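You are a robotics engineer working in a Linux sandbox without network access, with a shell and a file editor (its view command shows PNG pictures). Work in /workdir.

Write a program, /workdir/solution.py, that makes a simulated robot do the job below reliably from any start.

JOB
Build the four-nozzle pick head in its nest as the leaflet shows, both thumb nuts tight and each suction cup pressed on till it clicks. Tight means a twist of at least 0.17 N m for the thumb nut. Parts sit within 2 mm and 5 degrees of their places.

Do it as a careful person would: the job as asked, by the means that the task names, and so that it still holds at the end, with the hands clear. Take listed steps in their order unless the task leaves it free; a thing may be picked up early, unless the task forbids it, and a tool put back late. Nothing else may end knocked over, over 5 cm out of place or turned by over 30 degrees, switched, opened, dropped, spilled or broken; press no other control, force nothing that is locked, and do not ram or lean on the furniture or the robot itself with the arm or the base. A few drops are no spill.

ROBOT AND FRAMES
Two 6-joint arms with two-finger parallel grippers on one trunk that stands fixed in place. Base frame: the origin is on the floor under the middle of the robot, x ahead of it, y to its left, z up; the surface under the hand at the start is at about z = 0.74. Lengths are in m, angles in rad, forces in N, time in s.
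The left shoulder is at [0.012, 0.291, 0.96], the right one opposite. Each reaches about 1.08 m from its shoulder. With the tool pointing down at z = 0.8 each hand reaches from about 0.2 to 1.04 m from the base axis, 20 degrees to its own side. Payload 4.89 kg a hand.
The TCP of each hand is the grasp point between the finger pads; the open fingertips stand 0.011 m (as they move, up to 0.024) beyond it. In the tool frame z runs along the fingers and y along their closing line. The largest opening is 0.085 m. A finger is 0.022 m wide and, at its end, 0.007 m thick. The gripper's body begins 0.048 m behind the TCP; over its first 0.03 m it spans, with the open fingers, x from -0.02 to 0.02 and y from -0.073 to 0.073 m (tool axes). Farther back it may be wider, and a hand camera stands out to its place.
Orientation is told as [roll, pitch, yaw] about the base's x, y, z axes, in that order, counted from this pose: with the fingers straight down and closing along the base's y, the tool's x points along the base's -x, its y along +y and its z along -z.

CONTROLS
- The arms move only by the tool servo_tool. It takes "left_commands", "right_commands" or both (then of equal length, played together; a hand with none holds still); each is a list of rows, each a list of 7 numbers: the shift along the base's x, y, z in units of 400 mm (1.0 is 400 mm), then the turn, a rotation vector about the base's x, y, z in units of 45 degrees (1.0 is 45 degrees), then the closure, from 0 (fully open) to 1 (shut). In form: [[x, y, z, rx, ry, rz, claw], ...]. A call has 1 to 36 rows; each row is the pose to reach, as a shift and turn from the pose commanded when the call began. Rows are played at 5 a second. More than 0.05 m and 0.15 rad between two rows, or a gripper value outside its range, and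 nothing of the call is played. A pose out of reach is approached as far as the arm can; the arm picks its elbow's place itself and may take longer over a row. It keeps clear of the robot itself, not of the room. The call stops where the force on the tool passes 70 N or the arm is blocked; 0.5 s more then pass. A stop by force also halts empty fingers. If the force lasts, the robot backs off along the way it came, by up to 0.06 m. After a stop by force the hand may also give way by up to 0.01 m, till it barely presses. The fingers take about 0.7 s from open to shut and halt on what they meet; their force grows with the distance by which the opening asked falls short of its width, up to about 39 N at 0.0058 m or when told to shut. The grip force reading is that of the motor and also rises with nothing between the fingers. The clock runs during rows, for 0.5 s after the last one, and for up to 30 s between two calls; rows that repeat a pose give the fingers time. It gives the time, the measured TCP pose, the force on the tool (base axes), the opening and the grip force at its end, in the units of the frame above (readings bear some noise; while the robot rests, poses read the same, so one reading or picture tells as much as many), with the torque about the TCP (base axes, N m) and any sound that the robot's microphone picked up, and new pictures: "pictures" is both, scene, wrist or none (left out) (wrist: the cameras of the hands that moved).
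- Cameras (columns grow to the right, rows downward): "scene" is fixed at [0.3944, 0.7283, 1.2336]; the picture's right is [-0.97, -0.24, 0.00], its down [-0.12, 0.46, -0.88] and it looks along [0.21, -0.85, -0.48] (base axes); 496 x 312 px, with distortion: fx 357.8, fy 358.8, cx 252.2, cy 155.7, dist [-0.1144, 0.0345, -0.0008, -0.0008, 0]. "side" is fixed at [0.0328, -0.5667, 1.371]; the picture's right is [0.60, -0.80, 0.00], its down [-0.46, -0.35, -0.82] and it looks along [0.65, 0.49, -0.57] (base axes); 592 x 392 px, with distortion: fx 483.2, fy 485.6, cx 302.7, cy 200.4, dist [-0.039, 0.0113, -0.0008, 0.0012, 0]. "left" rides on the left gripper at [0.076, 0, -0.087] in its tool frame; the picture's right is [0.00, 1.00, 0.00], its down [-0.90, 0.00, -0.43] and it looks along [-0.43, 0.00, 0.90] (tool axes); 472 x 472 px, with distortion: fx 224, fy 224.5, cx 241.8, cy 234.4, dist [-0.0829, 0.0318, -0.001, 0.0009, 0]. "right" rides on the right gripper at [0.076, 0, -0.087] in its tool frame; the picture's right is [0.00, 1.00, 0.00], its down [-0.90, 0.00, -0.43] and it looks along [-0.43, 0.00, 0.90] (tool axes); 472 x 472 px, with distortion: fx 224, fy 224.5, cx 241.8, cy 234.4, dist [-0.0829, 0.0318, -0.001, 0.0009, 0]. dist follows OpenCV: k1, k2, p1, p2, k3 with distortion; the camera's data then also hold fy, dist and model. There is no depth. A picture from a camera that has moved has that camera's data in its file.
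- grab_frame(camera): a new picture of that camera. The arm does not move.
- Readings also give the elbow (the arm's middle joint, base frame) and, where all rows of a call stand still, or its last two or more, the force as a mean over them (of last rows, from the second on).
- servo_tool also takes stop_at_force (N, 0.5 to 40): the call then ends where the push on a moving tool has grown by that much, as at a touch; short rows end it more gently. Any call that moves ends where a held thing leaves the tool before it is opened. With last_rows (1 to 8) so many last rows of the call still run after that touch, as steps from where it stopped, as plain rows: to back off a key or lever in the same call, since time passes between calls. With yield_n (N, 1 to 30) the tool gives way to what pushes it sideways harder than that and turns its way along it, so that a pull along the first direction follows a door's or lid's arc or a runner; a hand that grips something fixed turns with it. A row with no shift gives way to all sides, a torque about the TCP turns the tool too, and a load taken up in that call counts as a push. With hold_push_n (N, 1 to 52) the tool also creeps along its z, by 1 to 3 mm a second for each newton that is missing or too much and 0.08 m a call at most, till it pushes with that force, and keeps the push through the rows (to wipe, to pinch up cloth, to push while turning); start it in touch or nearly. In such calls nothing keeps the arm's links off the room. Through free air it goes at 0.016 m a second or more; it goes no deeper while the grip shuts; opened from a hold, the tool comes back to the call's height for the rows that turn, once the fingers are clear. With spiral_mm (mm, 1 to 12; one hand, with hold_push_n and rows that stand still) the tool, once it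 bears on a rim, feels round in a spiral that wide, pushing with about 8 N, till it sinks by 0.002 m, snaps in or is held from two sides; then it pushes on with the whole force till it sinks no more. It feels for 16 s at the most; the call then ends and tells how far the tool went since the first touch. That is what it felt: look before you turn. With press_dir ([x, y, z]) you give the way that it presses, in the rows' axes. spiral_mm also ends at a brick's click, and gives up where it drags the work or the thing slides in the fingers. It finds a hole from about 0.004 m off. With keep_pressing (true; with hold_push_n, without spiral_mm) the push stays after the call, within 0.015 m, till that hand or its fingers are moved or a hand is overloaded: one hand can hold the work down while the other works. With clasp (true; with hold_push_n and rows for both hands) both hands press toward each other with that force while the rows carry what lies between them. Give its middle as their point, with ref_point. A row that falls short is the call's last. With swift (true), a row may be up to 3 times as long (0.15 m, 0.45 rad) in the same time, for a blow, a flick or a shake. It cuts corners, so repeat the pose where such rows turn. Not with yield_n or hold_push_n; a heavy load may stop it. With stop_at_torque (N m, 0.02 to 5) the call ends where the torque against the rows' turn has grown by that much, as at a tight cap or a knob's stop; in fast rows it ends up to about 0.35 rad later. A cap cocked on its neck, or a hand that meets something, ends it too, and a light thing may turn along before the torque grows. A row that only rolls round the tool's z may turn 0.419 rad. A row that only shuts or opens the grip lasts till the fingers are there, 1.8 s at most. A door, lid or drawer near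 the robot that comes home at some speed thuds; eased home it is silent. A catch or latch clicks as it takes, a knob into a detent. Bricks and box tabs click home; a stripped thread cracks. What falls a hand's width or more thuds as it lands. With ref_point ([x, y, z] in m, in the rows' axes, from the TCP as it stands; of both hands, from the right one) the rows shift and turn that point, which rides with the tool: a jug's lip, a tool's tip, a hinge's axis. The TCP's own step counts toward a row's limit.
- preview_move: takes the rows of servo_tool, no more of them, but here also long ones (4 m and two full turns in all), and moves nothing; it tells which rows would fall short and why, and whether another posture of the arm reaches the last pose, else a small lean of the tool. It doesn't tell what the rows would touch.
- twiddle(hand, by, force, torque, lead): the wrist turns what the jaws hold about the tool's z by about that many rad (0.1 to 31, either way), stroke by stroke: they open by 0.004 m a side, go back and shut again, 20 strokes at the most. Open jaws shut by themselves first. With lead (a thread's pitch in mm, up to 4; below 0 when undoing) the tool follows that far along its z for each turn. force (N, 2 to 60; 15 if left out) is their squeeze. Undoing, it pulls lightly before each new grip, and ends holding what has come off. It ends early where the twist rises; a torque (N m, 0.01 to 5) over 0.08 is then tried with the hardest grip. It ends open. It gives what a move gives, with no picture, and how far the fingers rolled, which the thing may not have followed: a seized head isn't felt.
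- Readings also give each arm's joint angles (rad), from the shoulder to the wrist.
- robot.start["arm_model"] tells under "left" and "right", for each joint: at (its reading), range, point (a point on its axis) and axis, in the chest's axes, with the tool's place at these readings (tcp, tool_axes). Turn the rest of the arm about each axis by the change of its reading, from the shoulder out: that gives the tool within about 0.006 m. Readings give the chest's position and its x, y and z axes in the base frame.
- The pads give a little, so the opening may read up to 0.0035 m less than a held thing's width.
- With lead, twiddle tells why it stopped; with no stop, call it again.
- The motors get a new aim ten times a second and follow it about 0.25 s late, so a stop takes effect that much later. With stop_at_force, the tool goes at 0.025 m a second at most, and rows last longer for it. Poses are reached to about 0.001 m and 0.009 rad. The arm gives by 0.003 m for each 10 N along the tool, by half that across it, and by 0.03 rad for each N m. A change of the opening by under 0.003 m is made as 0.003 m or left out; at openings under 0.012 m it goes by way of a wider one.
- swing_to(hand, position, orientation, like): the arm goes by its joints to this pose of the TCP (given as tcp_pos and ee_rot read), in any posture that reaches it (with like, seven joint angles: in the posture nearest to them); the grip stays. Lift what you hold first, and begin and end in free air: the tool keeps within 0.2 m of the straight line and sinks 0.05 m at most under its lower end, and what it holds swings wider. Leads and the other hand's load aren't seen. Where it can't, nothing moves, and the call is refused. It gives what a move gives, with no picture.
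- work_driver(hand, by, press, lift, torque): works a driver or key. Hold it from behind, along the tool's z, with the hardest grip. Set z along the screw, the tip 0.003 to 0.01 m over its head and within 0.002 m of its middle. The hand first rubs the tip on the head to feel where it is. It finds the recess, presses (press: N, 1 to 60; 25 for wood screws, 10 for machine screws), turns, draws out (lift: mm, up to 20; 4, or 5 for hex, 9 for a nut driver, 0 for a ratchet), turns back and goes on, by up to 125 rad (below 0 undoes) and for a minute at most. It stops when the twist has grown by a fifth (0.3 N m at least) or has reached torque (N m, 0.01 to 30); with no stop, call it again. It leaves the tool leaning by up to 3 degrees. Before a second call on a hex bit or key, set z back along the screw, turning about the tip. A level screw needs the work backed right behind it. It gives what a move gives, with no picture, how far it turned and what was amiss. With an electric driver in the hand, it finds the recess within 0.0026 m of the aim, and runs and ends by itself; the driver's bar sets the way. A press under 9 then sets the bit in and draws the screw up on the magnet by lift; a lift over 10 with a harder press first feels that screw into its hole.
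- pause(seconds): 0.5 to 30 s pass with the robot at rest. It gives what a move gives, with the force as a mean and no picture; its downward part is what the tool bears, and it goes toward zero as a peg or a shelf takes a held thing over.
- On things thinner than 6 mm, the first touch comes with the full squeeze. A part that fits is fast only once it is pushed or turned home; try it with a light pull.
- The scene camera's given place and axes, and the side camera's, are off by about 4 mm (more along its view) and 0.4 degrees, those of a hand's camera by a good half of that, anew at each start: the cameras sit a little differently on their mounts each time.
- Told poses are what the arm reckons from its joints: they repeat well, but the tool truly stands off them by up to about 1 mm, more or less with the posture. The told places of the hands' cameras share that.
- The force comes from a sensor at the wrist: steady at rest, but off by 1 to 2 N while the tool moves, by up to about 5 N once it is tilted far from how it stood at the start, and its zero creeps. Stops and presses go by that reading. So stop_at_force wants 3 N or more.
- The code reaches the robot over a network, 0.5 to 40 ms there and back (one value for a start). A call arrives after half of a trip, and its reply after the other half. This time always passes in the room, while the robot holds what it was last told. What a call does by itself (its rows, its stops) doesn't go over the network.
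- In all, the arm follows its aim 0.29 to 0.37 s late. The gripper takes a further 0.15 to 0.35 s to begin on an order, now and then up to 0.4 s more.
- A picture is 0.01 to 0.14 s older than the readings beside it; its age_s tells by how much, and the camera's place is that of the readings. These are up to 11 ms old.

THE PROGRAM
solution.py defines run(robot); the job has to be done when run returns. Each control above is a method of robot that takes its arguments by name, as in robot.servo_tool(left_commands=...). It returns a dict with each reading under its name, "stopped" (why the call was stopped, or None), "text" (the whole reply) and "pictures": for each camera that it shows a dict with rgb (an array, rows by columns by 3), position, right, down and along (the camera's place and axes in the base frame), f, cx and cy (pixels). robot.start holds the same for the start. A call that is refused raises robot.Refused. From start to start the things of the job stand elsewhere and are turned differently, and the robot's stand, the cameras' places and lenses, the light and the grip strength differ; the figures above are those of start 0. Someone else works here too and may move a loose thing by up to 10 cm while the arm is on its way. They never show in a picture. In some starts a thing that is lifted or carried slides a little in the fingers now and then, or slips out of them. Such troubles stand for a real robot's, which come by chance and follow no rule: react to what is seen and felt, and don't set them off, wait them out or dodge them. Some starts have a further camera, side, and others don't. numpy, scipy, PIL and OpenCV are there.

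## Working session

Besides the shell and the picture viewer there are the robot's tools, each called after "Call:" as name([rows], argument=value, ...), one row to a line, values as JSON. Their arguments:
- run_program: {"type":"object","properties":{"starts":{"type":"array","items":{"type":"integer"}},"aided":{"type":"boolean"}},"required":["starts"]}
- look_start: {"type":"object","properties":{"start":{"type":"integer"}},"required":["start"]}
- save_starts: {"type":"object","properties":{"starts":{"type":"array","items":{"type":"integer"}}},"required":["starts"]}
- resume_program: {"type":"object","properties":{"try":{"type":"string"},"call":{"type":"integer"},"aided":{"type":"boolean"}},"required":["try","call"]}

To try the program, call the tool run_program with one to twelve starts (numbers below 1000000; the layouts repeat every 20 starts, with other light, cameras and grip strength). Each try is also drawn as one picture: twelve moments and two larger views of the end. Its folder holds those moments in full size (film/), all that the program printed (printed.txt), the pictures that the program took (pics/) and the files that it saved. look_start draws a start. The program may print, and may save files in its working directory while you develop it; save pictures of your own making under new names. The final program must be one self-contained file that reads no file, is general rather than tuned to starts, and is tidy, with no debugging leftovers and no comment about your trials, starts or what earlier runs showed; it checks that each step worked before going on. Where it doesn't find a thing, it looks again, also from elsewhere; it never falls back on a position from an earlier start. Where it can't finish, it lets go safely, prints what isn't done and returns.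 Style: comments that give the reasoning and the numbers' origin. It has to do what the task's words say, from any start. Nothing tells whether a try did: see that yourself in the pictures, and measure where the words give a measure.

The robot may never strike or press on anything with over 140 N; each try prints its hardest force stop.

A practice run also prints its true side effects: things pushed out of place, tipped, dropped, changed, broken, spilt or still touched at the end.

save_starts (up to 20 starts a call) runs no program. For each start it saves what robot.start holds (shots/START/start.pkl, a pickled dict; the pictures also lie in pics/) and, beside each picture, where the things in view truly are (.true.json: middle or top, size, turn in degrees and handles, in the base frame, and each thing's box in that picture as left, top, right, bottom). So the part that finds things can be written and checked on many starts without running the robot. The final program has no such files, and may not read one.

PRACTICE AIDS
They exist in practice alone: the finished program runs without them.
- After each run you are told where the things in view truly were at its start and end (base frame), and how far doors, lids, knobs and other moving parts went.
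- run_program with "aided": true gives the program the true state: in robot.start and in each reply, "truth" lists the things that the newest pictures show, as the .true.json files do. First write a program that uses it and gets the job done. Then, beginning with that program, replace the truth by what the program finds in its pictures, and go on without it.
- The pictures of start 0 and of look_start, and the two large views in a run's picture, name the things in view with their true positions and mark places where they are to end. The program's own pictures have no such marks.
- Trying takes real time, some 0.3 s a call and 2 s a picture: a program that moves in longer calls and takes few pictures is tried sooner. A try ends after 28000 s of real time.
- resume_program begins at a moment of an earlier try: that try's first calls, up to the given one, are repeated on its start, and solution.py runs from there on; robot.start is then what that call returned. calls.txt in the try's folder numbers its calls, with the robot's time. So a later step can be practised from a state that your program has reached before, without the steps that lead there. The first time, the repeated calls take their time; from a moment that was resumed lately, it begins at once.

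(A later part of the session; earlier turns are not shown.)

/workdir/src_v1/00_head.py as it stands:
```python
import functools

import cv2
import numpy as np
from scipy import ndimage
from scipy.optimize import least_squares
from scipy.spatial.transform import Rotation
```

```bash
cd /workdir && ls && wc -l src/*.py && cat src/00_head.py src/10_arm.py
```

```text
__pycache__
build.sh
devlib.py
dump.py
ed.py
exp1.py
exp2.py
exp3.py
exp4.py
exp5.py
exp6.py
exp7.py
expc.py
main_dev.py
meas.py
mont.py
pics
pv.py
runs
shots
solution.py
src
src_v1
start0
t1.py
t10.py
t11.py
t12.py
t13.py
t14.py
t2.py
t3.py
t4.py
t5.py
t6.py
t7.py
t8.py
t9.py
tx.py
v
    9 src/00_head.py
  222 src/10_arm.py
  108 src/20_view.py
  188 src/30_things.py
  108 src/40_fit.py
  247 src/50_find.py
  113 src/60_scene.py
  154 src/65_plan.py
  155 src/70_survey.py
  262 src/80_job.py
   42 src/dev_hook.py
 1608 total
import functools
import re

import cv2
import numpy as np
from scipy import ndimage
from scipy.optimize import least_squares
from scipy.spatial.transform import Rotation

# ---------------------------------------------------------------- arm and gripper

TOOL_DOWN = np.diag([-1.0, 1.0, -1.0])      # the tool's axes at zero roll, pitch and yaw
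UP = np.array([0.0, 0.0, 1.0])
FULL_GAP = 0.0853

# Link lengths, from robot.start["arm_model"] turned back to zero readings.
SIDE_OFFSET, UPPER_ARM, FOREARM, WRIST_LINK, HAND_LENGTH = 0.134, 0.425, 0.392, 0.100, 0.242


class Setback(Exception):
    """A step did not work out; whoever catches this looks again and tries anew."""


def unit(v):
    return v / np.maximum(np.linalg.norm(v, axis=-1, keepdims=True), 1e-12)


def cross(a, b):
    return np.array([a[1] * b[2] - a[2] * b[1], a[2] * b[0] - a[0] * b[2], a[0] * b[1] - a[1] * b[0]])


def wrap(angle, period=2 * np.pi):
    return (angle + period / 2) % period - period / 2


def turn(rotvec):
    return cv2.Rodrigues(np.asarray(rotvec, float))[0]


def heading(angle):
    return np.array([np.cos(angle), np.sin(angle), 0.0])


def swing_onto(a, b):
    """The shortest turn, as a rotation vector, that takes direction a to direction b."""
    normal = cross(a, b)
    return unit(normal) * np.arctan2(np.linalg.norm(normal), a @ b)


def tool_axes(yaw, tilt=0.0):
    """The tool turned by yaw and leaning about its closing line; tilt > 0 lifts the camera."""
    return turn(UP * yaw) @ turn([0.0, tilt, 0.0]) @ TOOL_DOWN


def tip_reach(gap):
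    """How far the fingertips stand beyond the TCP: they swing on 57.5 mm parallel links,
    from 11 mm when open to 24 mm when shut."""
    return np.sqrt(0.0575 ** 2 - (gap / 2 - 0.0057) ** 2) - 0.0333


def hand_boxes(gap):
    """The hand's outline as boxes (x from, x to, y from, y to, z from, z to) in the tool frame:
    pads, their backing, knuckles and links, then body, flange, connector box and camera."""
    half, tip = gap / 2, tip_reach(gap)
    finger = [(-0.011, 0.011, half, half + 0.008, tip - 0.038, tip),
              (-0.008, 0.008, half + 0.008, half + 0.013, tip - 0.038, tip - 0.006),
              (-0.014, 0.014, half, half + 0.022, tip - 0.050, tip - 0.038),
              (-0.020, 0.020, half / 2, half + 0.033, tip - 0.075, tip - 0.044),
              (-0.020, 0.020, 0.0, 0.055 + half / 2, -0.095, -0.048)]
    mirrored = [(a, b, -d, -c, e, f) for a, b, c, d, e, f in finger]
    return np.array(finger + mirrored + [(-0.038, 0.038, -0.038, 0.038, -0.200, -0.100),
                                         (-0.056, -0.030, -0.018, 0.018, -0.125, -0.082),
                                         (0.062, 0.100, -0.016, 0.016, -0.120, -0.084)])


class Link:
    """The connection to the robot; it keeps the newest readings for both arms."""

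    def __init__(self, robot):
        self.robot, self.reply = robot, robot.start

    def call(self, control, **arguments):
        reply = getattr(self.robot, control)(**arguments)
        if "clock" in reply:
            self.reply = reply
        return reply

    def heard(self, *sounds):
        """Whether the microphone picked up one of these sounds in the last call."""
        return any(sound in line for line in re.findall(r"heard: (.*)", self.reply["text"]) for sound in sounds)


class Arm:
    """One arm. Its poses are in the work frame: the told pose plus `offset`, which the
    calibration finds so that both arms agree on where the bench and the nest are."""

    def __init__(self, link, side):
        start = link.robot.start
        self.link, self.side = link, side
        self.sign = 1.0 if side == "left" else -1.0
        self.base = np.add(start["chest position"], start["arm_model"][side]["point"][0])
        self.offset = np.zeros(3)
        self.mount = np.zeros(6)            # the camera's turn and shift from its told place
        self.camera_bias = []               # told camera place less the one the told TCP implies
        self.take_over()

    def read(self, name):
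        return np.array(self.link.reply[f"{self.side}_{name}"], float)

    pos = property(lambda self: self.read("tcp_pos") + self.offset)
    axes = property(lambda self: Rotation.from_euler("xyz", self.read("ee_rot")).as_matrix() @ TOOL_DOWN)
    gap = property(lambda self: float(self.read("finger_gap")))
    force = property(lambda self: self.read("contact_force"))
    aim = property(lambda self: (self.told_aim + self.offset, self.aim_axes))

    def posture(self, pos, axes):
        """Elbow-up inverse kinematics: spare reach, the last joint's angle, the elbow, the first
        wrist joint, the wrist's centre and the direction of the parallel joint axes."""
        wrist = pos - HAND_LENGTH * axes[:, 2]
        w = wrist - self.base
        swing = np.arctan2(w[1], w[0]) + np.arcsin(self.sign * SIDE_OFFSET / max(np.hypot(w[0], w[1]), 0.14))
        out, across = heading(swing), heading(swing + np.pi / 2)
        link = unit(cross(axes[:, 2], across))
        w = w - WRIST_LINK * link
        far, high = w @ out, w[2]
        span = np.hypot(far, high)
        bend = np.arccos(np.clip((span ** 2 - UPPER_ARM ** 2 - FOREARM ** 2) / (2 * UPPER_ARM * FOREARM), -1, 1))
        lean = np.arctan2(far, high) - np.arctan2(FOREARM * np.sin(bend), UPPER_ARM + FOREARM * np.cos(bend))
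        elbow = self.base + UPPER_ARM * (np.sin(lean) * out + np.cos(lean) * UP)
        roll = np.arctan2(cross(axes[:, 0], link) @ axes[:, 2], -link @ axes[:, 0])
        spare = min(UPPER_ARM + FOREARM - span, span - 0.2)
        return spare, roll, elbow, self.base + far * out + high * UP, wrist, across

    def reaches(self, pos, axes, spare=0.004):
        """The last joint ends at 3.05 rad; 2.85 leaves room for corrections."""
        left, roll = self.posture(pos, axes)[:2]
        return left > spare and abs(roll) < 2.85

    # Rows count from the commanded pose, which is not told. The joints stick and slip by about
    # 0.5 mm round it, so it is reckoned from the rows sent, and readings only mend it on average.

    def take_over(self):
        """Goes on from how hand and fingers stand, after a control that moved them by itself."""
        self.closure = float(np.clip(1 - self.gap / FULL_GAP, 0, 1))
        self.lose_track()

    def lose_track(self, turned=True):
        self.told_aim, self.sightings = self.read("tcp_pos"), 0
        if turned:
            self.aim_axes = self.axes

    def arrived(self, pose, free):
        self.told_aim, self.aim_axes = pose[0] - self.offset, pose[1]
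        if free:
            miss = self.read("tcp_pos") - self.told_aim
            twist = Rotation.from_matrix(self.axes @ self.aim_axes.T).as_rotvec()
            if np.linalg.norm(miss) > 0.0025 or np.linalg.norm(twist) > 0.02:
                self.sightings = 0
            self.sightings += 1
            share = max(1 / self.sightings, 0.15)
            self.told_aim = self.told_aim + share * miss
            self.aim_axes = turn(twist * (share if np.linalg.norm(twist) > 0.012 else 0.1)) @ self.aim_axes

    def line(self, start, end, speed=1.0, count=None):
        """Poses along an eased straight line. The wrist rolls the way that stays inside its range."""
        swing = swing_onto(start[1][:, 2], end[1][:, 2])
        spin = Rotation.from_matrix((turn(swing) @ start[1]).T @ end[1]).as_rotvec()[2]
        spin += 2 * np.pi * np.round((self.posture(*end)[1] - self.posture(*start)[1] - spin) / (2 * np.pi))
        # The easing peaks at 1.25 times the mean step; rows may be 0.05 m and 0.15 rad apart.
        need = max(np.linalg.norm(end[0] - start[0]) / 0.038, np.hypot(np.linalg.norm(swing), spin) / 0.115)
        count = count or max(1, int(np.ceil(need / speed)))
        s = np.arange(1, count + 1) / count
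        s = s - 0.25 * np.sin(2 * np.pi * s) / (2 * np.pi)
        return [(start[0] + k * (end[0] - start[0]), turn(k * swing) @ start[1] @ turn(UP * k * spin)) for k in s]

    def split(self, start, end):
        """One step as one row, or as several where it is too long for one."""
        angle = np.linalg.norm(cv2.Rodrigues(end[1] @ start[1].T)[0])
        return [end] if np.linalg.norm(end[0] - start[0]) < 0.049 and angle < 0.147 else self.line(start, end)

    def rows(self, poses):
        pos, axes = self.aim
        return {f"{self.side}_commands": [
            [*map(float, (p - pos) / 0.4),
             *map(float, Rotation.from_matrix(a @ axes.T).as_rotvec() / (np.pi / 4)), self.closure]
            for p, a in poses]}

    def play(self, poses, free=True, **options):
        """Plays poses, 20 rows a call so that none turns by half a turn. Returns why it stopped.
        `free` says that the move ends in free air."""
        poses = [pose for a, b in zip([self.aim] + poses, poses) for pose in self.split(a, b)]
        for i in range(0, len(poses), 20):
            part = poses[i:i + 20]
            turning = not np.allclose(part[-1][1], self.aim_axes, atol=0.01)
            stopped = self.link.call("servo_tool", **self.rows(part), **options)["stopped"]
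            if stopped or "hold_push_n" in options:
                self.lose_track(turning)
                return stopped
            self.arrived(part[-1], free)
        return None

    def move(self, pos=None, axes=None, speed=1.0, **options):
        end = (self.aim[0] if pos is None else np.asarray(pos, float), self.aim_axes if axes is None else axes)
        return self.play(self.line(self.aim, end, speed), **options)

    def shift(self, by, speed=1.0, **options):
        return self.move(self.aim[0] + by, None, speed, **options)

    def stay(self, rows=1, **options):
        return self.play([self.aim] * rows, free=False, **options)

    def set_gap(self, gap):
        self.closure = float(np.clip(1 - gap / FULL_GAP, 0, 1))
        self.stay()


def move_both(arms, ends):
    """Both hands at once, for the survey."""
    count = max(len(arm.line(arm.aim, end)) for arm, end in zip(arms, ends))
    lines = [arm.line(arm.aim, end, count=count) for arm, end in zip(arms, ends)]
    for i in range(0, count, 20):
        rows = {}
        for arm, line in zip(arms, lines):
            rows.update(arm.rows(line[i:i + 20]))
        stopped = arms[0].link.call("servo_tool", **rows)["stopped"]
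        for arm, line in zip(arms, lines):
            arm.lose_track() if stopped else arm.arrived(line[i:i + 20][-1], True)
        if stopped:
            return
```

```bash
cd /workdir && cat src/20_view.py src/30_things.py src/40_fit.py
```

```text
# ---------------------------------------------------------------- pictures

BENCH = 0.740
CAMERA_PLACE = np.array([0.0756, 0.0, -0.0868])     # in the tool frame
CAMERA_AXES = np.array([[0.0, -0.9029, -0.4299], [1.0, 0.0, 0.0], [0.0, -0.4299, 0.9029]])  # right, down, along
BOX_CORNERS = np.array([[i, j, k] for i in (0, 1) for j in (2, 3) for k in (4, 5)])


def ramp(x, low, high):
    return np.clip((x - low) / (high - low), 0, 1)


def sample(image, uv, outside=0.0):
    """Bilinear values of an image at pixel places of any shape."""
    flat = np.asarray(uv, np.float32).reshape(-1, 2)
    grid = np.resize(flat, (len(flat) // 256 + 1, 256, 2))
    values = cv2.remap(image, grid, None, cv2.INTER_LINEAR, borderValue=(outside,) * 3)
    return values.reshape(-1, *image.shape[2:])[:len(flat)].reshape(uv.shape[:-1] + image.shape[2:])


def fill_hull(image, uv, value=1):
    hull = cv2.convexHull(np.round(np.clip(uv, -5000, 5000) * 16).astype(np.int32))
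    cv2.fillConvexPoly(image, hull, value, cv2.LINE_8, 4)


class View:
    """One picture of a hand camera, with its geometry and its colours relative to the bench."""

    def __init__(self, arm, picture):
        self.arm, self.gap = arm, arm.gap
        self.rgb = picture["rgb"].astype(np.float32)
        self.focal = np.array([picture["f"], picture.get("fy", picture["f"])], float)
        self.middle = np.array([picture["cx"], picture["cy"]], float)
        self.dist = np.array(picture.get("dist", np.zeros(5)), float)
        self.told_axes = Rotation.from_matrix(np.array([picture[k] for k in ("right", "down", "along")]).T).as_matrix()
        # The told camera places carry one steady shift against the told TCP, which is taken out.
        self.told_place = np.array(picture["position"], float)
        self.tool_axes = self.told_axes @ CAMERA_AXES.T
        arm.camera_bias.append(self.told_place - self.tool_axes @ CAMERA_PLACE - arm.read("tcp_pos"))
        self.refresh()
        self.clear = self.beside_hand()
        self.read_colours()

    def refresh(self):
        """Applies the arm's present calibration."""
        arm = self.arm
        told = self.told_place - np.mean(arm.camera_bias[:16], axis=0) + arm.offset
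        self.tool_pos = told - self.tool_axes @ CAMERA_PLACE
        self.axes = self.told_axes @ turn(arm.mount[:3])
        self.place = told + self.tool_axes @ arm.mount[3:]

    def project(self, points):
        """Pixel places; points behind the lens or far outside its field land far off the picture."""
        p = (points - self.place) @ self.axes
        depth = np.maximum(p[..., 2], 1e-3)
        x, y = np.clip(p[..., 0] / depth, -3, 3), np.clip(p[..., 1] / depth, -3, 3)
        k1, k2, p1, p2, _ = self.dist
        r2 = x * x + y * y
        k = 1 + r2 * (k1 + k2 * r2)
        bent = np.stack([x * k + 2 * p1 * x * y + p2 * (r2 + 2 * x * x),
                         y * k + p1 * (r2 + 2 * y * y) + 2 * p2 * x * y], -1)
        return bent * self.focal + self.middle

    def normals(self, points, out, up):
        """Outward normals, in the picture, of edges that run square to `out` and `up`."""
        uv = self.project(points)
        normals = unit(self.project(points + 1e-4 * np.cross(up, out)) - uv)[:, ::-1] * [1, -1]
        return normals * np.sign(np.sum((self.project(points + 1e-4 * out) - uv) * normals, 1))[:, None]

    def scale(self, point):
        """Pixels per metre at a point."""
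        return self.focal[0] / max((point - self.place) @ self.axes[:, 2], 0.01)

    def sees(self, points):
        return sample(self.clear, self.project(np.asarray(points, float))) > 0.99

    def beside_hand(self):
        """1 where the picture shows the room, 0 on the hand. The margin covers the camera's mount
        being unknown at first."""
        hand = np.zeros(self.rgb.shape[:2], np.uint8)
        for box in hand_boxes(self.gap)[:10]:
            fill_hull(hand, self.project(self.tool_pos + box[BOX_CORNERS] @ self.tool_axes.T))
        margin = 2 if self.arm.mount.any() else 10
        hand = cv2.dilate(hand, cv2.getStructuringElement(cv2.MORPH_ELLIPSE, (2 * margin + 1,) * 2))
        hand[[0, 1, -2, -1]] = hand[:, [0, 1, -2, -1]] = 1
        return (1 - hand).astype(np.float32)

    def read_colours(self):
        """Log ratios to the bench's light blue, which take out exposure and colour cast:
        `light` (green), `red` (red over green) and `blue` (blue over green)."""
        logs = np.log(cv2.GaussianBlur(self.rgb, (0, 0), 0.6) + 6)
        light, red, blue = logs[..., 1], logs[..., 0] - logs[..., 1], logs[..., 2] - logs[..., 1]
        bench = (self.clear > 0) & (blue - red > 0.17) & (blue - red < 0.65) & (blue > 0.02) & (light > np.log(60))
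        if bench.sum() < 2000:
            bench = self.clear > 0
        self.logs = np.dstack([c - np.median(c[bench]) for c in (light, red, blue)])


def look(arm):
    return View(arm, arm.link.call("grab_frame", camera=arm.side)["pictures"][arm.side])


def camera_at(place, yaw, tilt=0.0):
    """The tool pose that puts the camera at a place."""
    axes = tool_axes(yaw, tilt)
    return np.asarray(place, float) - axes @ CAMERA_PLACE, axes




# ---------------------------------------------------------------- the things and their shapes
# All sizes were measured by fitting outlines to calibrated pictures. Tables are in mm.

# Weights on (light, red, blue) that are higher on a thing than on what lies round it.
BRIGHT, DARK, PALE = (1.0, 0.0, 0.0), (-1.0, 0.0, 0.0), (0.6, 1.5, -1.5)
RED, BRASS, BLUE = (0.0, 0.9, 0.0), (0.0, 0.2, -1.5), (-0.25, -0.9, 0.9)
STEEL = (0.0, 0.0, 0.0)     # mirrors its surroundings, so a step of either sign counts

PITCHES = np.array([-39.0, -13.0, 13.0, 39.0]) / 1000       # nozzle places 1 to 4 along the block
STUDS = np.array([-76.0, 76.0]) / 1000
RACK_HOLES = np.array([[x, 25.9, 4.0] for x in (-63, -21, 21, 63)]) / 1000

# Round parts: tint, bore radius at the foot and at the top, convex pieces as (height, radius) rings.
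ROUND = {
    "bush": (BRASS, (4.0, 4.0), [[(0.2, 7.8), (25.8, 7.8)]]),
    "sleeve": (RED, (3.3, 3.3), [[(0.2, 6.9), (33.8, 6.9)]]),
    "nut": (DARK, (3.0, 3.0), [[(0.2, 7.0), (4.0, 7.0)], [(4.2, 12.1), (14.0, 12.1)]]),
    "black cup": (DARK, (0.0, 0.0), [[(0.2, 6.3), (12.0, 6.3)], [(11.5, 6.0), (13.5, 7.6), (21.0, 9.9)]]),
    "blue cup": (BLUE, (0.0, 0.0), [[(0.2, 6.0), (10.0, 6.0), (11.5, 5.2)], [(10.0, 5.2), (15.5, 5.2)],
                                    [(15.0, 5.1), (20.0, 7.8), (21.0, 7.8)]]),
    "shaft": (STEEL, (0.0, 0.0), [[(0.2, 4.0), (58.0, 4.0), (65.5, 3.0)], [(21.0, 7.5), (30.5, 7.5)],
                                 [(31.0, 5.5), (43.0, 5.5)]]),
}
HEIGHT = {"bush": 0.026, "sleeve": 0.034, "nut": 0.014, "black cup": 0.021, "blue cup": 0.021, "shaft": 0.066,
          "block": 0.024, "bar": 0.008}
RING = np.array([heading(a) for a in np.arange(32) * np.pi / 16])


def rectangle(x0, x1, y0, y1, z, skip, tint, side=0):
    """Edge points about 7 mm apart, as rows: place, outward direction, tint, side. `side` says
    where the camera has to be for the edge to stand out: 1 inside, -1 outside, 0 anywhere."""
    corners = np.array([[x0, y0, z], [x1, y0, z], [x1, y1, z], [x0, y1, z]], float)
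    rows = []
    for a, b in zip(corners, np.roll(corners, -1, 0)):
        length, along = np.linalg.norm(b - a), unit(b - a)
        for s in np.linspace(skip, length - skip, int(length / 7) + 2):
            rows.append([*(a + s * along) / 1000, *cross(along, UP), *tint, side])
    return rows


def circles(xs, y, z, radius, tint):
    return [[*np.array([x, y / 1000, z / 1000]) + out * radius / 1000, *out, *tint, 0] for x in xs for out in RING[::2]]


# Flat things: x along, z up from the foot. The nest's origin is the middle of its pocket, and its
# yellow label lies toward -y. The leaflet's origin is the middle of its lower edge.
EDGES = {kind: np.array(rows) for kind, rows in {
    "nest": rectangle(-112, 112, -34, 30, 9.3, 8, DARK, 1) + rectangle(-86.3, 86.3, -17.5, 17.5, 16, 3, DARK, -1)
    + rectangle(-30.2, 30.2, -33.1, -25.8, 10.6, 1.5, BRASS),
    "block": rectangle(-86, 86, -17, 17, 24, 3, BRIGHT) + circles(PITCHES, 0, 24, 7.9, DARK),
    "bar": rectangle(-86, 86, -13, 13, 8, 5, BLUE, 1) + circles(PITCHES, 0, 8, 4.3, DARK) + circles(STUDS, 0, 8, 3.3, DARK),
    "rack": rectangle(-84, 84, -50, 50, 10, 8, PALE, 1),
    "shaft rack": rectangle(-84, 84, -50, 50, 18, 8, PALE, 1),
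}.items()}

# Upright solids: middle x, y, half lengths, corner radius, top.
SOLIDS = {kind: np.array(rows, float) / 1000 for kind, rows in {
    "nest": [(0, -2, 108, 28, 4, 10), (0, 21.5, 94, 4, 0, 16), (0, -21.5, 94, 4, 0, 16), (90, 0, 4, 25, 0, 16),
             (-90, 0, 4, 25, 0, 16)] + [(x, y, 0, 0, 3.5, 13) for x in (-103, 103) for y in (-25, 21)],
    "block": [(0, 0, 86, 17, 0, 24), (0, 0, 93, 5, 0, 17), (-76, 0, 0, 0, 3, 74), (76, 0, 0, 0, 3, 74)],
    "bar": [(0, 0, 83, 10, 3, 8)],
    "rack": [(0, 0, 79, 45, 5, 10)] + [(x, y, 0, 0, 2.5, 15) for x in (-63, -21, 21, 63) for y in (-26, 26)],
    "shaft rack": [(0, 0, 79, 45, 5, 18)] + [(x, -26, 0, 0, 3.8, 23) for x in (-63, -21, 21, 63)],
}.items()}


def distance_to(solids, points):
    """Distance from each point to the nearest solid, below zero inside. A solid is a row
    (x, y, yaw, half length, half width, corner radius, top) and reaches down to the bench."""
    if not len(solids):
        return np.full(points.shape[:-1], 1.0)
    x, y, yaw, half_length, half_width, radius, top = solids.T
    dx, dy = points[..., 0, None] - x, points[..., 1, None] - y
    a = np.abs(dx * np.cos(yaw) + dy * np.sin(yaw)) - half_length
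    b = np.abs(dy * np.cos(yaw) - dx * np.sin(yaw)) - half_width
    beside = np.hypot(np.maximum(a, 0), np.maximum(b, 0)) + np.minimum(np.maximum(a, b), 0) - radius
    above = points[..., 2, None] - top
    return np.min(np.hypot(np.maximum(beside, 0), np.maximum(above, 0)) + np.minimum(np.maximum(beside, above), 0), -1)


def solids_near(things, point, radius):
    solids = np.vstack([np.zeros((0, 7))] + [thing.solids() for thing in things])
    reach = radius + np.hypot(solids[:, 3], solids[:, 4]) + solids[:, 5]
    return solids[np.hypot(*(solids[:, :2] - point[:2]).T) < reach]


def along_axis(axis):
    return turn(swing_onto(UP, axis)) if axis[2] > -0.999 else np.diag([1.0, -1.0, -1.0])


class Thing:
    """A part or fixture: `pos` is the middle of its foot, and the z of `axes` points to its top."""

    def __init__(self, kind, pos, axes=np.eye(3)):
        self.kind, self.pos, self.axes = kind, np.array(pos, float), np.array(axes, float)
        self.round = kind in ROUND
        self.fitted = False                 # built into the pick head
        self.score = 0.0                    # how well the pictures bore it out
        self.views = []                     # close views of it where it now is

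    yaw = property(lambda self: np.arctan2(self.axes[1, 0], self.axes[0, 0]))
    axis = property(lambda self: self.axes[:, 2])
    middle = property(lambda self: self.pos + self.axis * HEIGHT.get(self.kind, 0.02) / 2)
    upright = property(lambda self: self.axis[2] > 0.96)
    lying = property(lambda self: abs(self.axis[2]) < 0.96)

    def copy(self):
        return Thing(self.kind, self.pos, self.axes)

    def flipped(self):
        return Thing(self.kind, self.world(UP * HEIGHT[self.kind]), self.axes * [1, -1, -1])

    def world(self, local):
        return self.pos + np.asarray(local) @ self.axes.T

    def local(self, points):
        return (points - self.pos) @ self.axes

    def pieces(self):
        return [np.array(piece) / 1000 for piece in ROUND[self.kind][2]]

    def solids(self):
        if not self.round:
            return np.array([[*self.world([x, y, 0])[:2], self.yaw, a, b, r, self.pos[2] + top]
                             for x, y, a, b, r, top in SOLIDS[self.kind]])
        rows = []
        for piece in self.pieces():
            ends, radius = self.world(piece[[0, -1], :1] * UP), piece[:, 1].max()
            run = ends[1] - ends[0]
            shape = (np.hypot(*run[:2]) / 2, radius, 0, ends[:, 2].max() + radius) if self.lying \
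                else (0, 0, radius, ends[:, 2].max())
            rows.append([*ends.mean(0)[:2], np.arctan2(run[1], run[0]), *shape])
        return np.array(rows)

    def hulls(self):
        """The corner points of a round part's convex pieces."""
        return [self.world(np.vstack([h * UP + r * RING for h, r in piece])) for piece in self.pieces()]

    def corners(self):
        """Points on a thing's surface, to keep it clear of others when it is carried."""
        if self.round:
            return np.vstack(self.hulls())[::4]
        return self.world(EDGES[self.kind][:, :3] * [1.08, 1, 0])

    def foothold(self):
        """The middle of where a round part touches the ground."""
        corners = np.vstack(self.hulls())
        return corners[corners[:, 2] < corners[:, 2].min() + 0.0004].mean(0) - UP * 0.0002

    def outline(self, view):
        """The edges that a view should show: points, their outward normals in the picture, tints."""
        if not self.round:
            rows = EDGES[self.kind]
            points, out = self.world(rows[:, :3]), rows[:, 3:6] @ self.axes.T
            keep = rows[:, 9] * np.sum((view.place - points) * out, 1) <= 0
            return points[keep], view.normals(points[keep], out[keep], self.axis), rows[keep, 6:9]
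        tint, bores, _ = ROUND[self.kind]
        parts = []
        for corners in self.hulls():
            uv = view.project(corners)
            order = cv2.convexHull(uv.astype(np.float32), returnPoints=False)[:, 0]
            order = np.append(order, order[0])
            steps = np.diff(uv[order], axis=0)
            normals = unit(steps[:, ::-1] * [1, -1])
            run = np.append(0, np.cumsum(np.hypot(*steps.T)))
            at = np.interp(np.linspace(0, run[-1], 40, endpoint=False), run, np.arange(len(run)))
            i, rest = at.astype(int), at[:, None] % 1
            parts.append((corners[order[i]] * (1 - rest) + corners[order[i + 1]] * rest, normals[i],
                          uv[order[:-1]], normals))
        points, normals = [], []
        for part in parts:
            uv, keep = view.project(part[0]), np.ones(40, bool)
            for other in parts:
                if other is not part:
                    keep &= np.max(np.sum((uv[:, None] - other[2]) * other[3], -1), 1) > -0.1
            points.append(part[0][keep])
            normals.append(part[1][keep])
        tints = [tint] * sum(map(len, points))
        facing = unit(view.place - self.middle) @ self.axis
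        if abs(facing) > 0.55 and bores[int(facing > 0)]:
            out = RING[::2] @ self.axes.T
            depth = HEIGHT[self.kind] - 0.0005 if facing > 0 else 0.0005
            points.append(self.pos + self.axis * depth + out * bores[int(facing > 0)] / 1000)
            normals.append(view.normals(points[-1], out, self.axis))
            tints += [DARK] * len(out)
        return np.vstack(points), np.vstack(normals), np.array(tints)


# ---------------------------------------------------------------- fitting outlines to pictures

def visible_outline(thing, view, others):
    """The outline less what the hand, the picture's border or the solids `others` hide."""
    points, normals, tints = thing.outline(view)
    keep = view.sees(points)
    if len(others) and keep.any():
        rays = points[:, None] + unit(view.place - points)[:, None] * np.arange(0.002, 0.06, 0.004)[:, None]
        keep &= distance_to(others, rays).min(1) > -0.0005
    return points[keep], normals[keep], tints[keep]


def contrast(step, tints):
    """How much a step in the colour logs looks like going from the thing to its surroundings."""
    return np.where(tints.any(-1), np.sum(step * tints, -1), np.linalg.norm(step * [0.7, 1.5, 1.5], axis=-1))


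def find_edges(view, points, normals, tints, reach):
    """Looks `reach` pixels either way along each normal for the sharpest step in colour that has
    the right sign. Returns how far out it lies and whether there is one."""
    steps = np.arange(-np.ceil(2 * reach) - 2.5, np.ceil(2 * reach) + 3) / 2
    lines = view.project(points)[:, None] + steps[:, None] * normals[:, None]
    lines = lines + np.array([-0.8, 0, 0.8])[:, None, None, None] * (normals[:, ::-1] * [1, -1])[:, None]
    rgb, logs = sample(view.rgb, lines).mean(0), sample(view.logs, lines).mean(0)
    slope = np.linalg.norm(rgb[:, 3:] - rgb[:, :-3], axis=2)
    fall = contrast(logs[:, :-3] - logs[:, 3:], tints[:, None])
    places = (steps[3:] + steps[:-3]) / 2
    peak = (slope[:, 1:-1] >= slope[:, :-2]) & (slope[:, 1:-1] >= slope[:, 2:]) & (fall[:, 1:-1] > 0.05)
    merit = peak * np.sqrt(np.abs(slope * fall))[:, 1:-1] / (1 + (places[1:-1] / (reach + 1)) ** 2)
    k, i = np.arange(len(points)), merit.argmax(1) + 1
    a, b, c = slope[k, i - 1], slope[k, i], slope[k, i + 1]
    return places[i] + 0.25 * (a - c) / np.minimum(a - 2 * b + c, -1e-6), merit.max(1) > 0


def measure(thing, view, others, reach):
    """For the edges found: points, pixels per metre of their shift along x, y and z, and misses in
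    pixels."""
    points, normals, tints = visible_outline(thing, view, others)
    if not len(points):
        return points, points, np.zeros(0)
    miss, found = find_edges(view, points, normals, tints, reach)
    moved = view.project(points[:, None] + np.vstack([np.zeros(3), np.eye(3)]) * 1e-4)
    gain = np.sum((moved[:, 1:] - moved[:, :1]) * normals[:, None], 2) / 1e-4
    return points[found], gain[found], miss[found]


def solve(rows, misses, spread, start, scale):
    """Least squares with Cauchy weights; `spread` and `start` are each unknown's prior width and
    its present distance from the prior's middle."""
    step = np.zeros(len(spread))
    for _ in range(6):
        weighted = rows / (1 + ((misses - rows @ step) / scale) ** 2)[:, None]
        step = np.linalg.solve(weighted.T @ rows + np.diag(spread ** -2.0), weighted.T @ misses - start / spread ** 2)
    return step


def nudge(thing, step):
    """Shifts a thing by step[:3] and turns it about its middle by step[3:]."""
    middle, rotation = thing.middle, turn(step[3:])
    thing.pos = middle + step[:3] + rotation @ (thing.pos - middle)
    thing.axes = rotation @ thing.axes


FLAT = np.eye(6)[[0, 1, 5]] * [[0.01], [0.01], [0.2]]       # the ways a thing may move, and how far
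SLIDE = FLAT[:2]
RISE = np.eye(6)[[2]] * 0.005


def refine(thing, views, others, ways, reaches=(3, 2, 1.5)):
    """Moves a thing along `ways` till its outline lies on the edges in the pictures."""
    for reach in reaches:
        found = [measure(thing, view, others, reach) for view in views]
        points, gain, miss = (np.concatenate([f[i] for f in found]) for i in range(3))
        if len(miss) < 8:
            break
        rows = np.hstack([gain, np.cross(points - thing.middle, gain)]) @ ways.T
        nudge(thing, solve(rows, miss, np.ones(len(ways)), 0, 0.3 + reach / 5) @ ways)
    return thing


def calibrate(arms, things, views):
    """Fits the flat things, both camera mounts and both arms' offsets together. The priors are the
    errors that the robot's description gives: 0.25 degrees and 2.5 mm a mount, 1 mm an arm."""
    spread = np.concatenate([np.repeat([0.004, 0.0025, 0.0005], 3)] * 2 + [np.ones(3 * len(things))])
    for reach in (6, 4, 3, 2, 1.5, 1.5):
        rows, misses = [], []
        for k, thing in enumerate(things):
            others = solids_near([t for t in things if t is not thing], thing.pos, 0.15)
            for view in views:
                if np.linalg.norm(view.place - thing.pos) < 0.42:
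                    points, gain, miss = measure(thing, view, others, reach)
                    row, a = np.zeros((len(miss), len(spread))), 9 * arms.index(view.arm)
                    row[:, a:a + 9] = -np.hstack([np.cross(points - view.place, gain) @ view.axes,
                                                  gain @ view.tool_axes, gain])
                    row[:, 18 + 3 * k:21 + 3 * k] = np.hstack([gain, np.cross(points - thing.middle, gain)]) @ FLAT.T
                    rows.append(row)
                    misses.append(miss)
        start = np.concatenate([np.append(arm.mount, arm.offset) for arm in arms] + [np.zeros(3 * len(things))])
        # The edges of one picture share its pose error, so the priors count threefold against them.
        step = solve(np.vstack(rows), np.concatenate(misses), spread / 3, start, 0.3 + reach / 5)
        for i, arm in enumerate(arms):
            arm.mount, arm.offset = arm.mount + step[9 * i:9 * i + 6], arm.offset + step[9 * i + 6:9 * i + 9]
        for k, thing in enumerate(things):
            nudge(thing, step[18 + 3 * k:21 + 3 * k] @ FLAT)
        for view in views:
            view.refresh()
```

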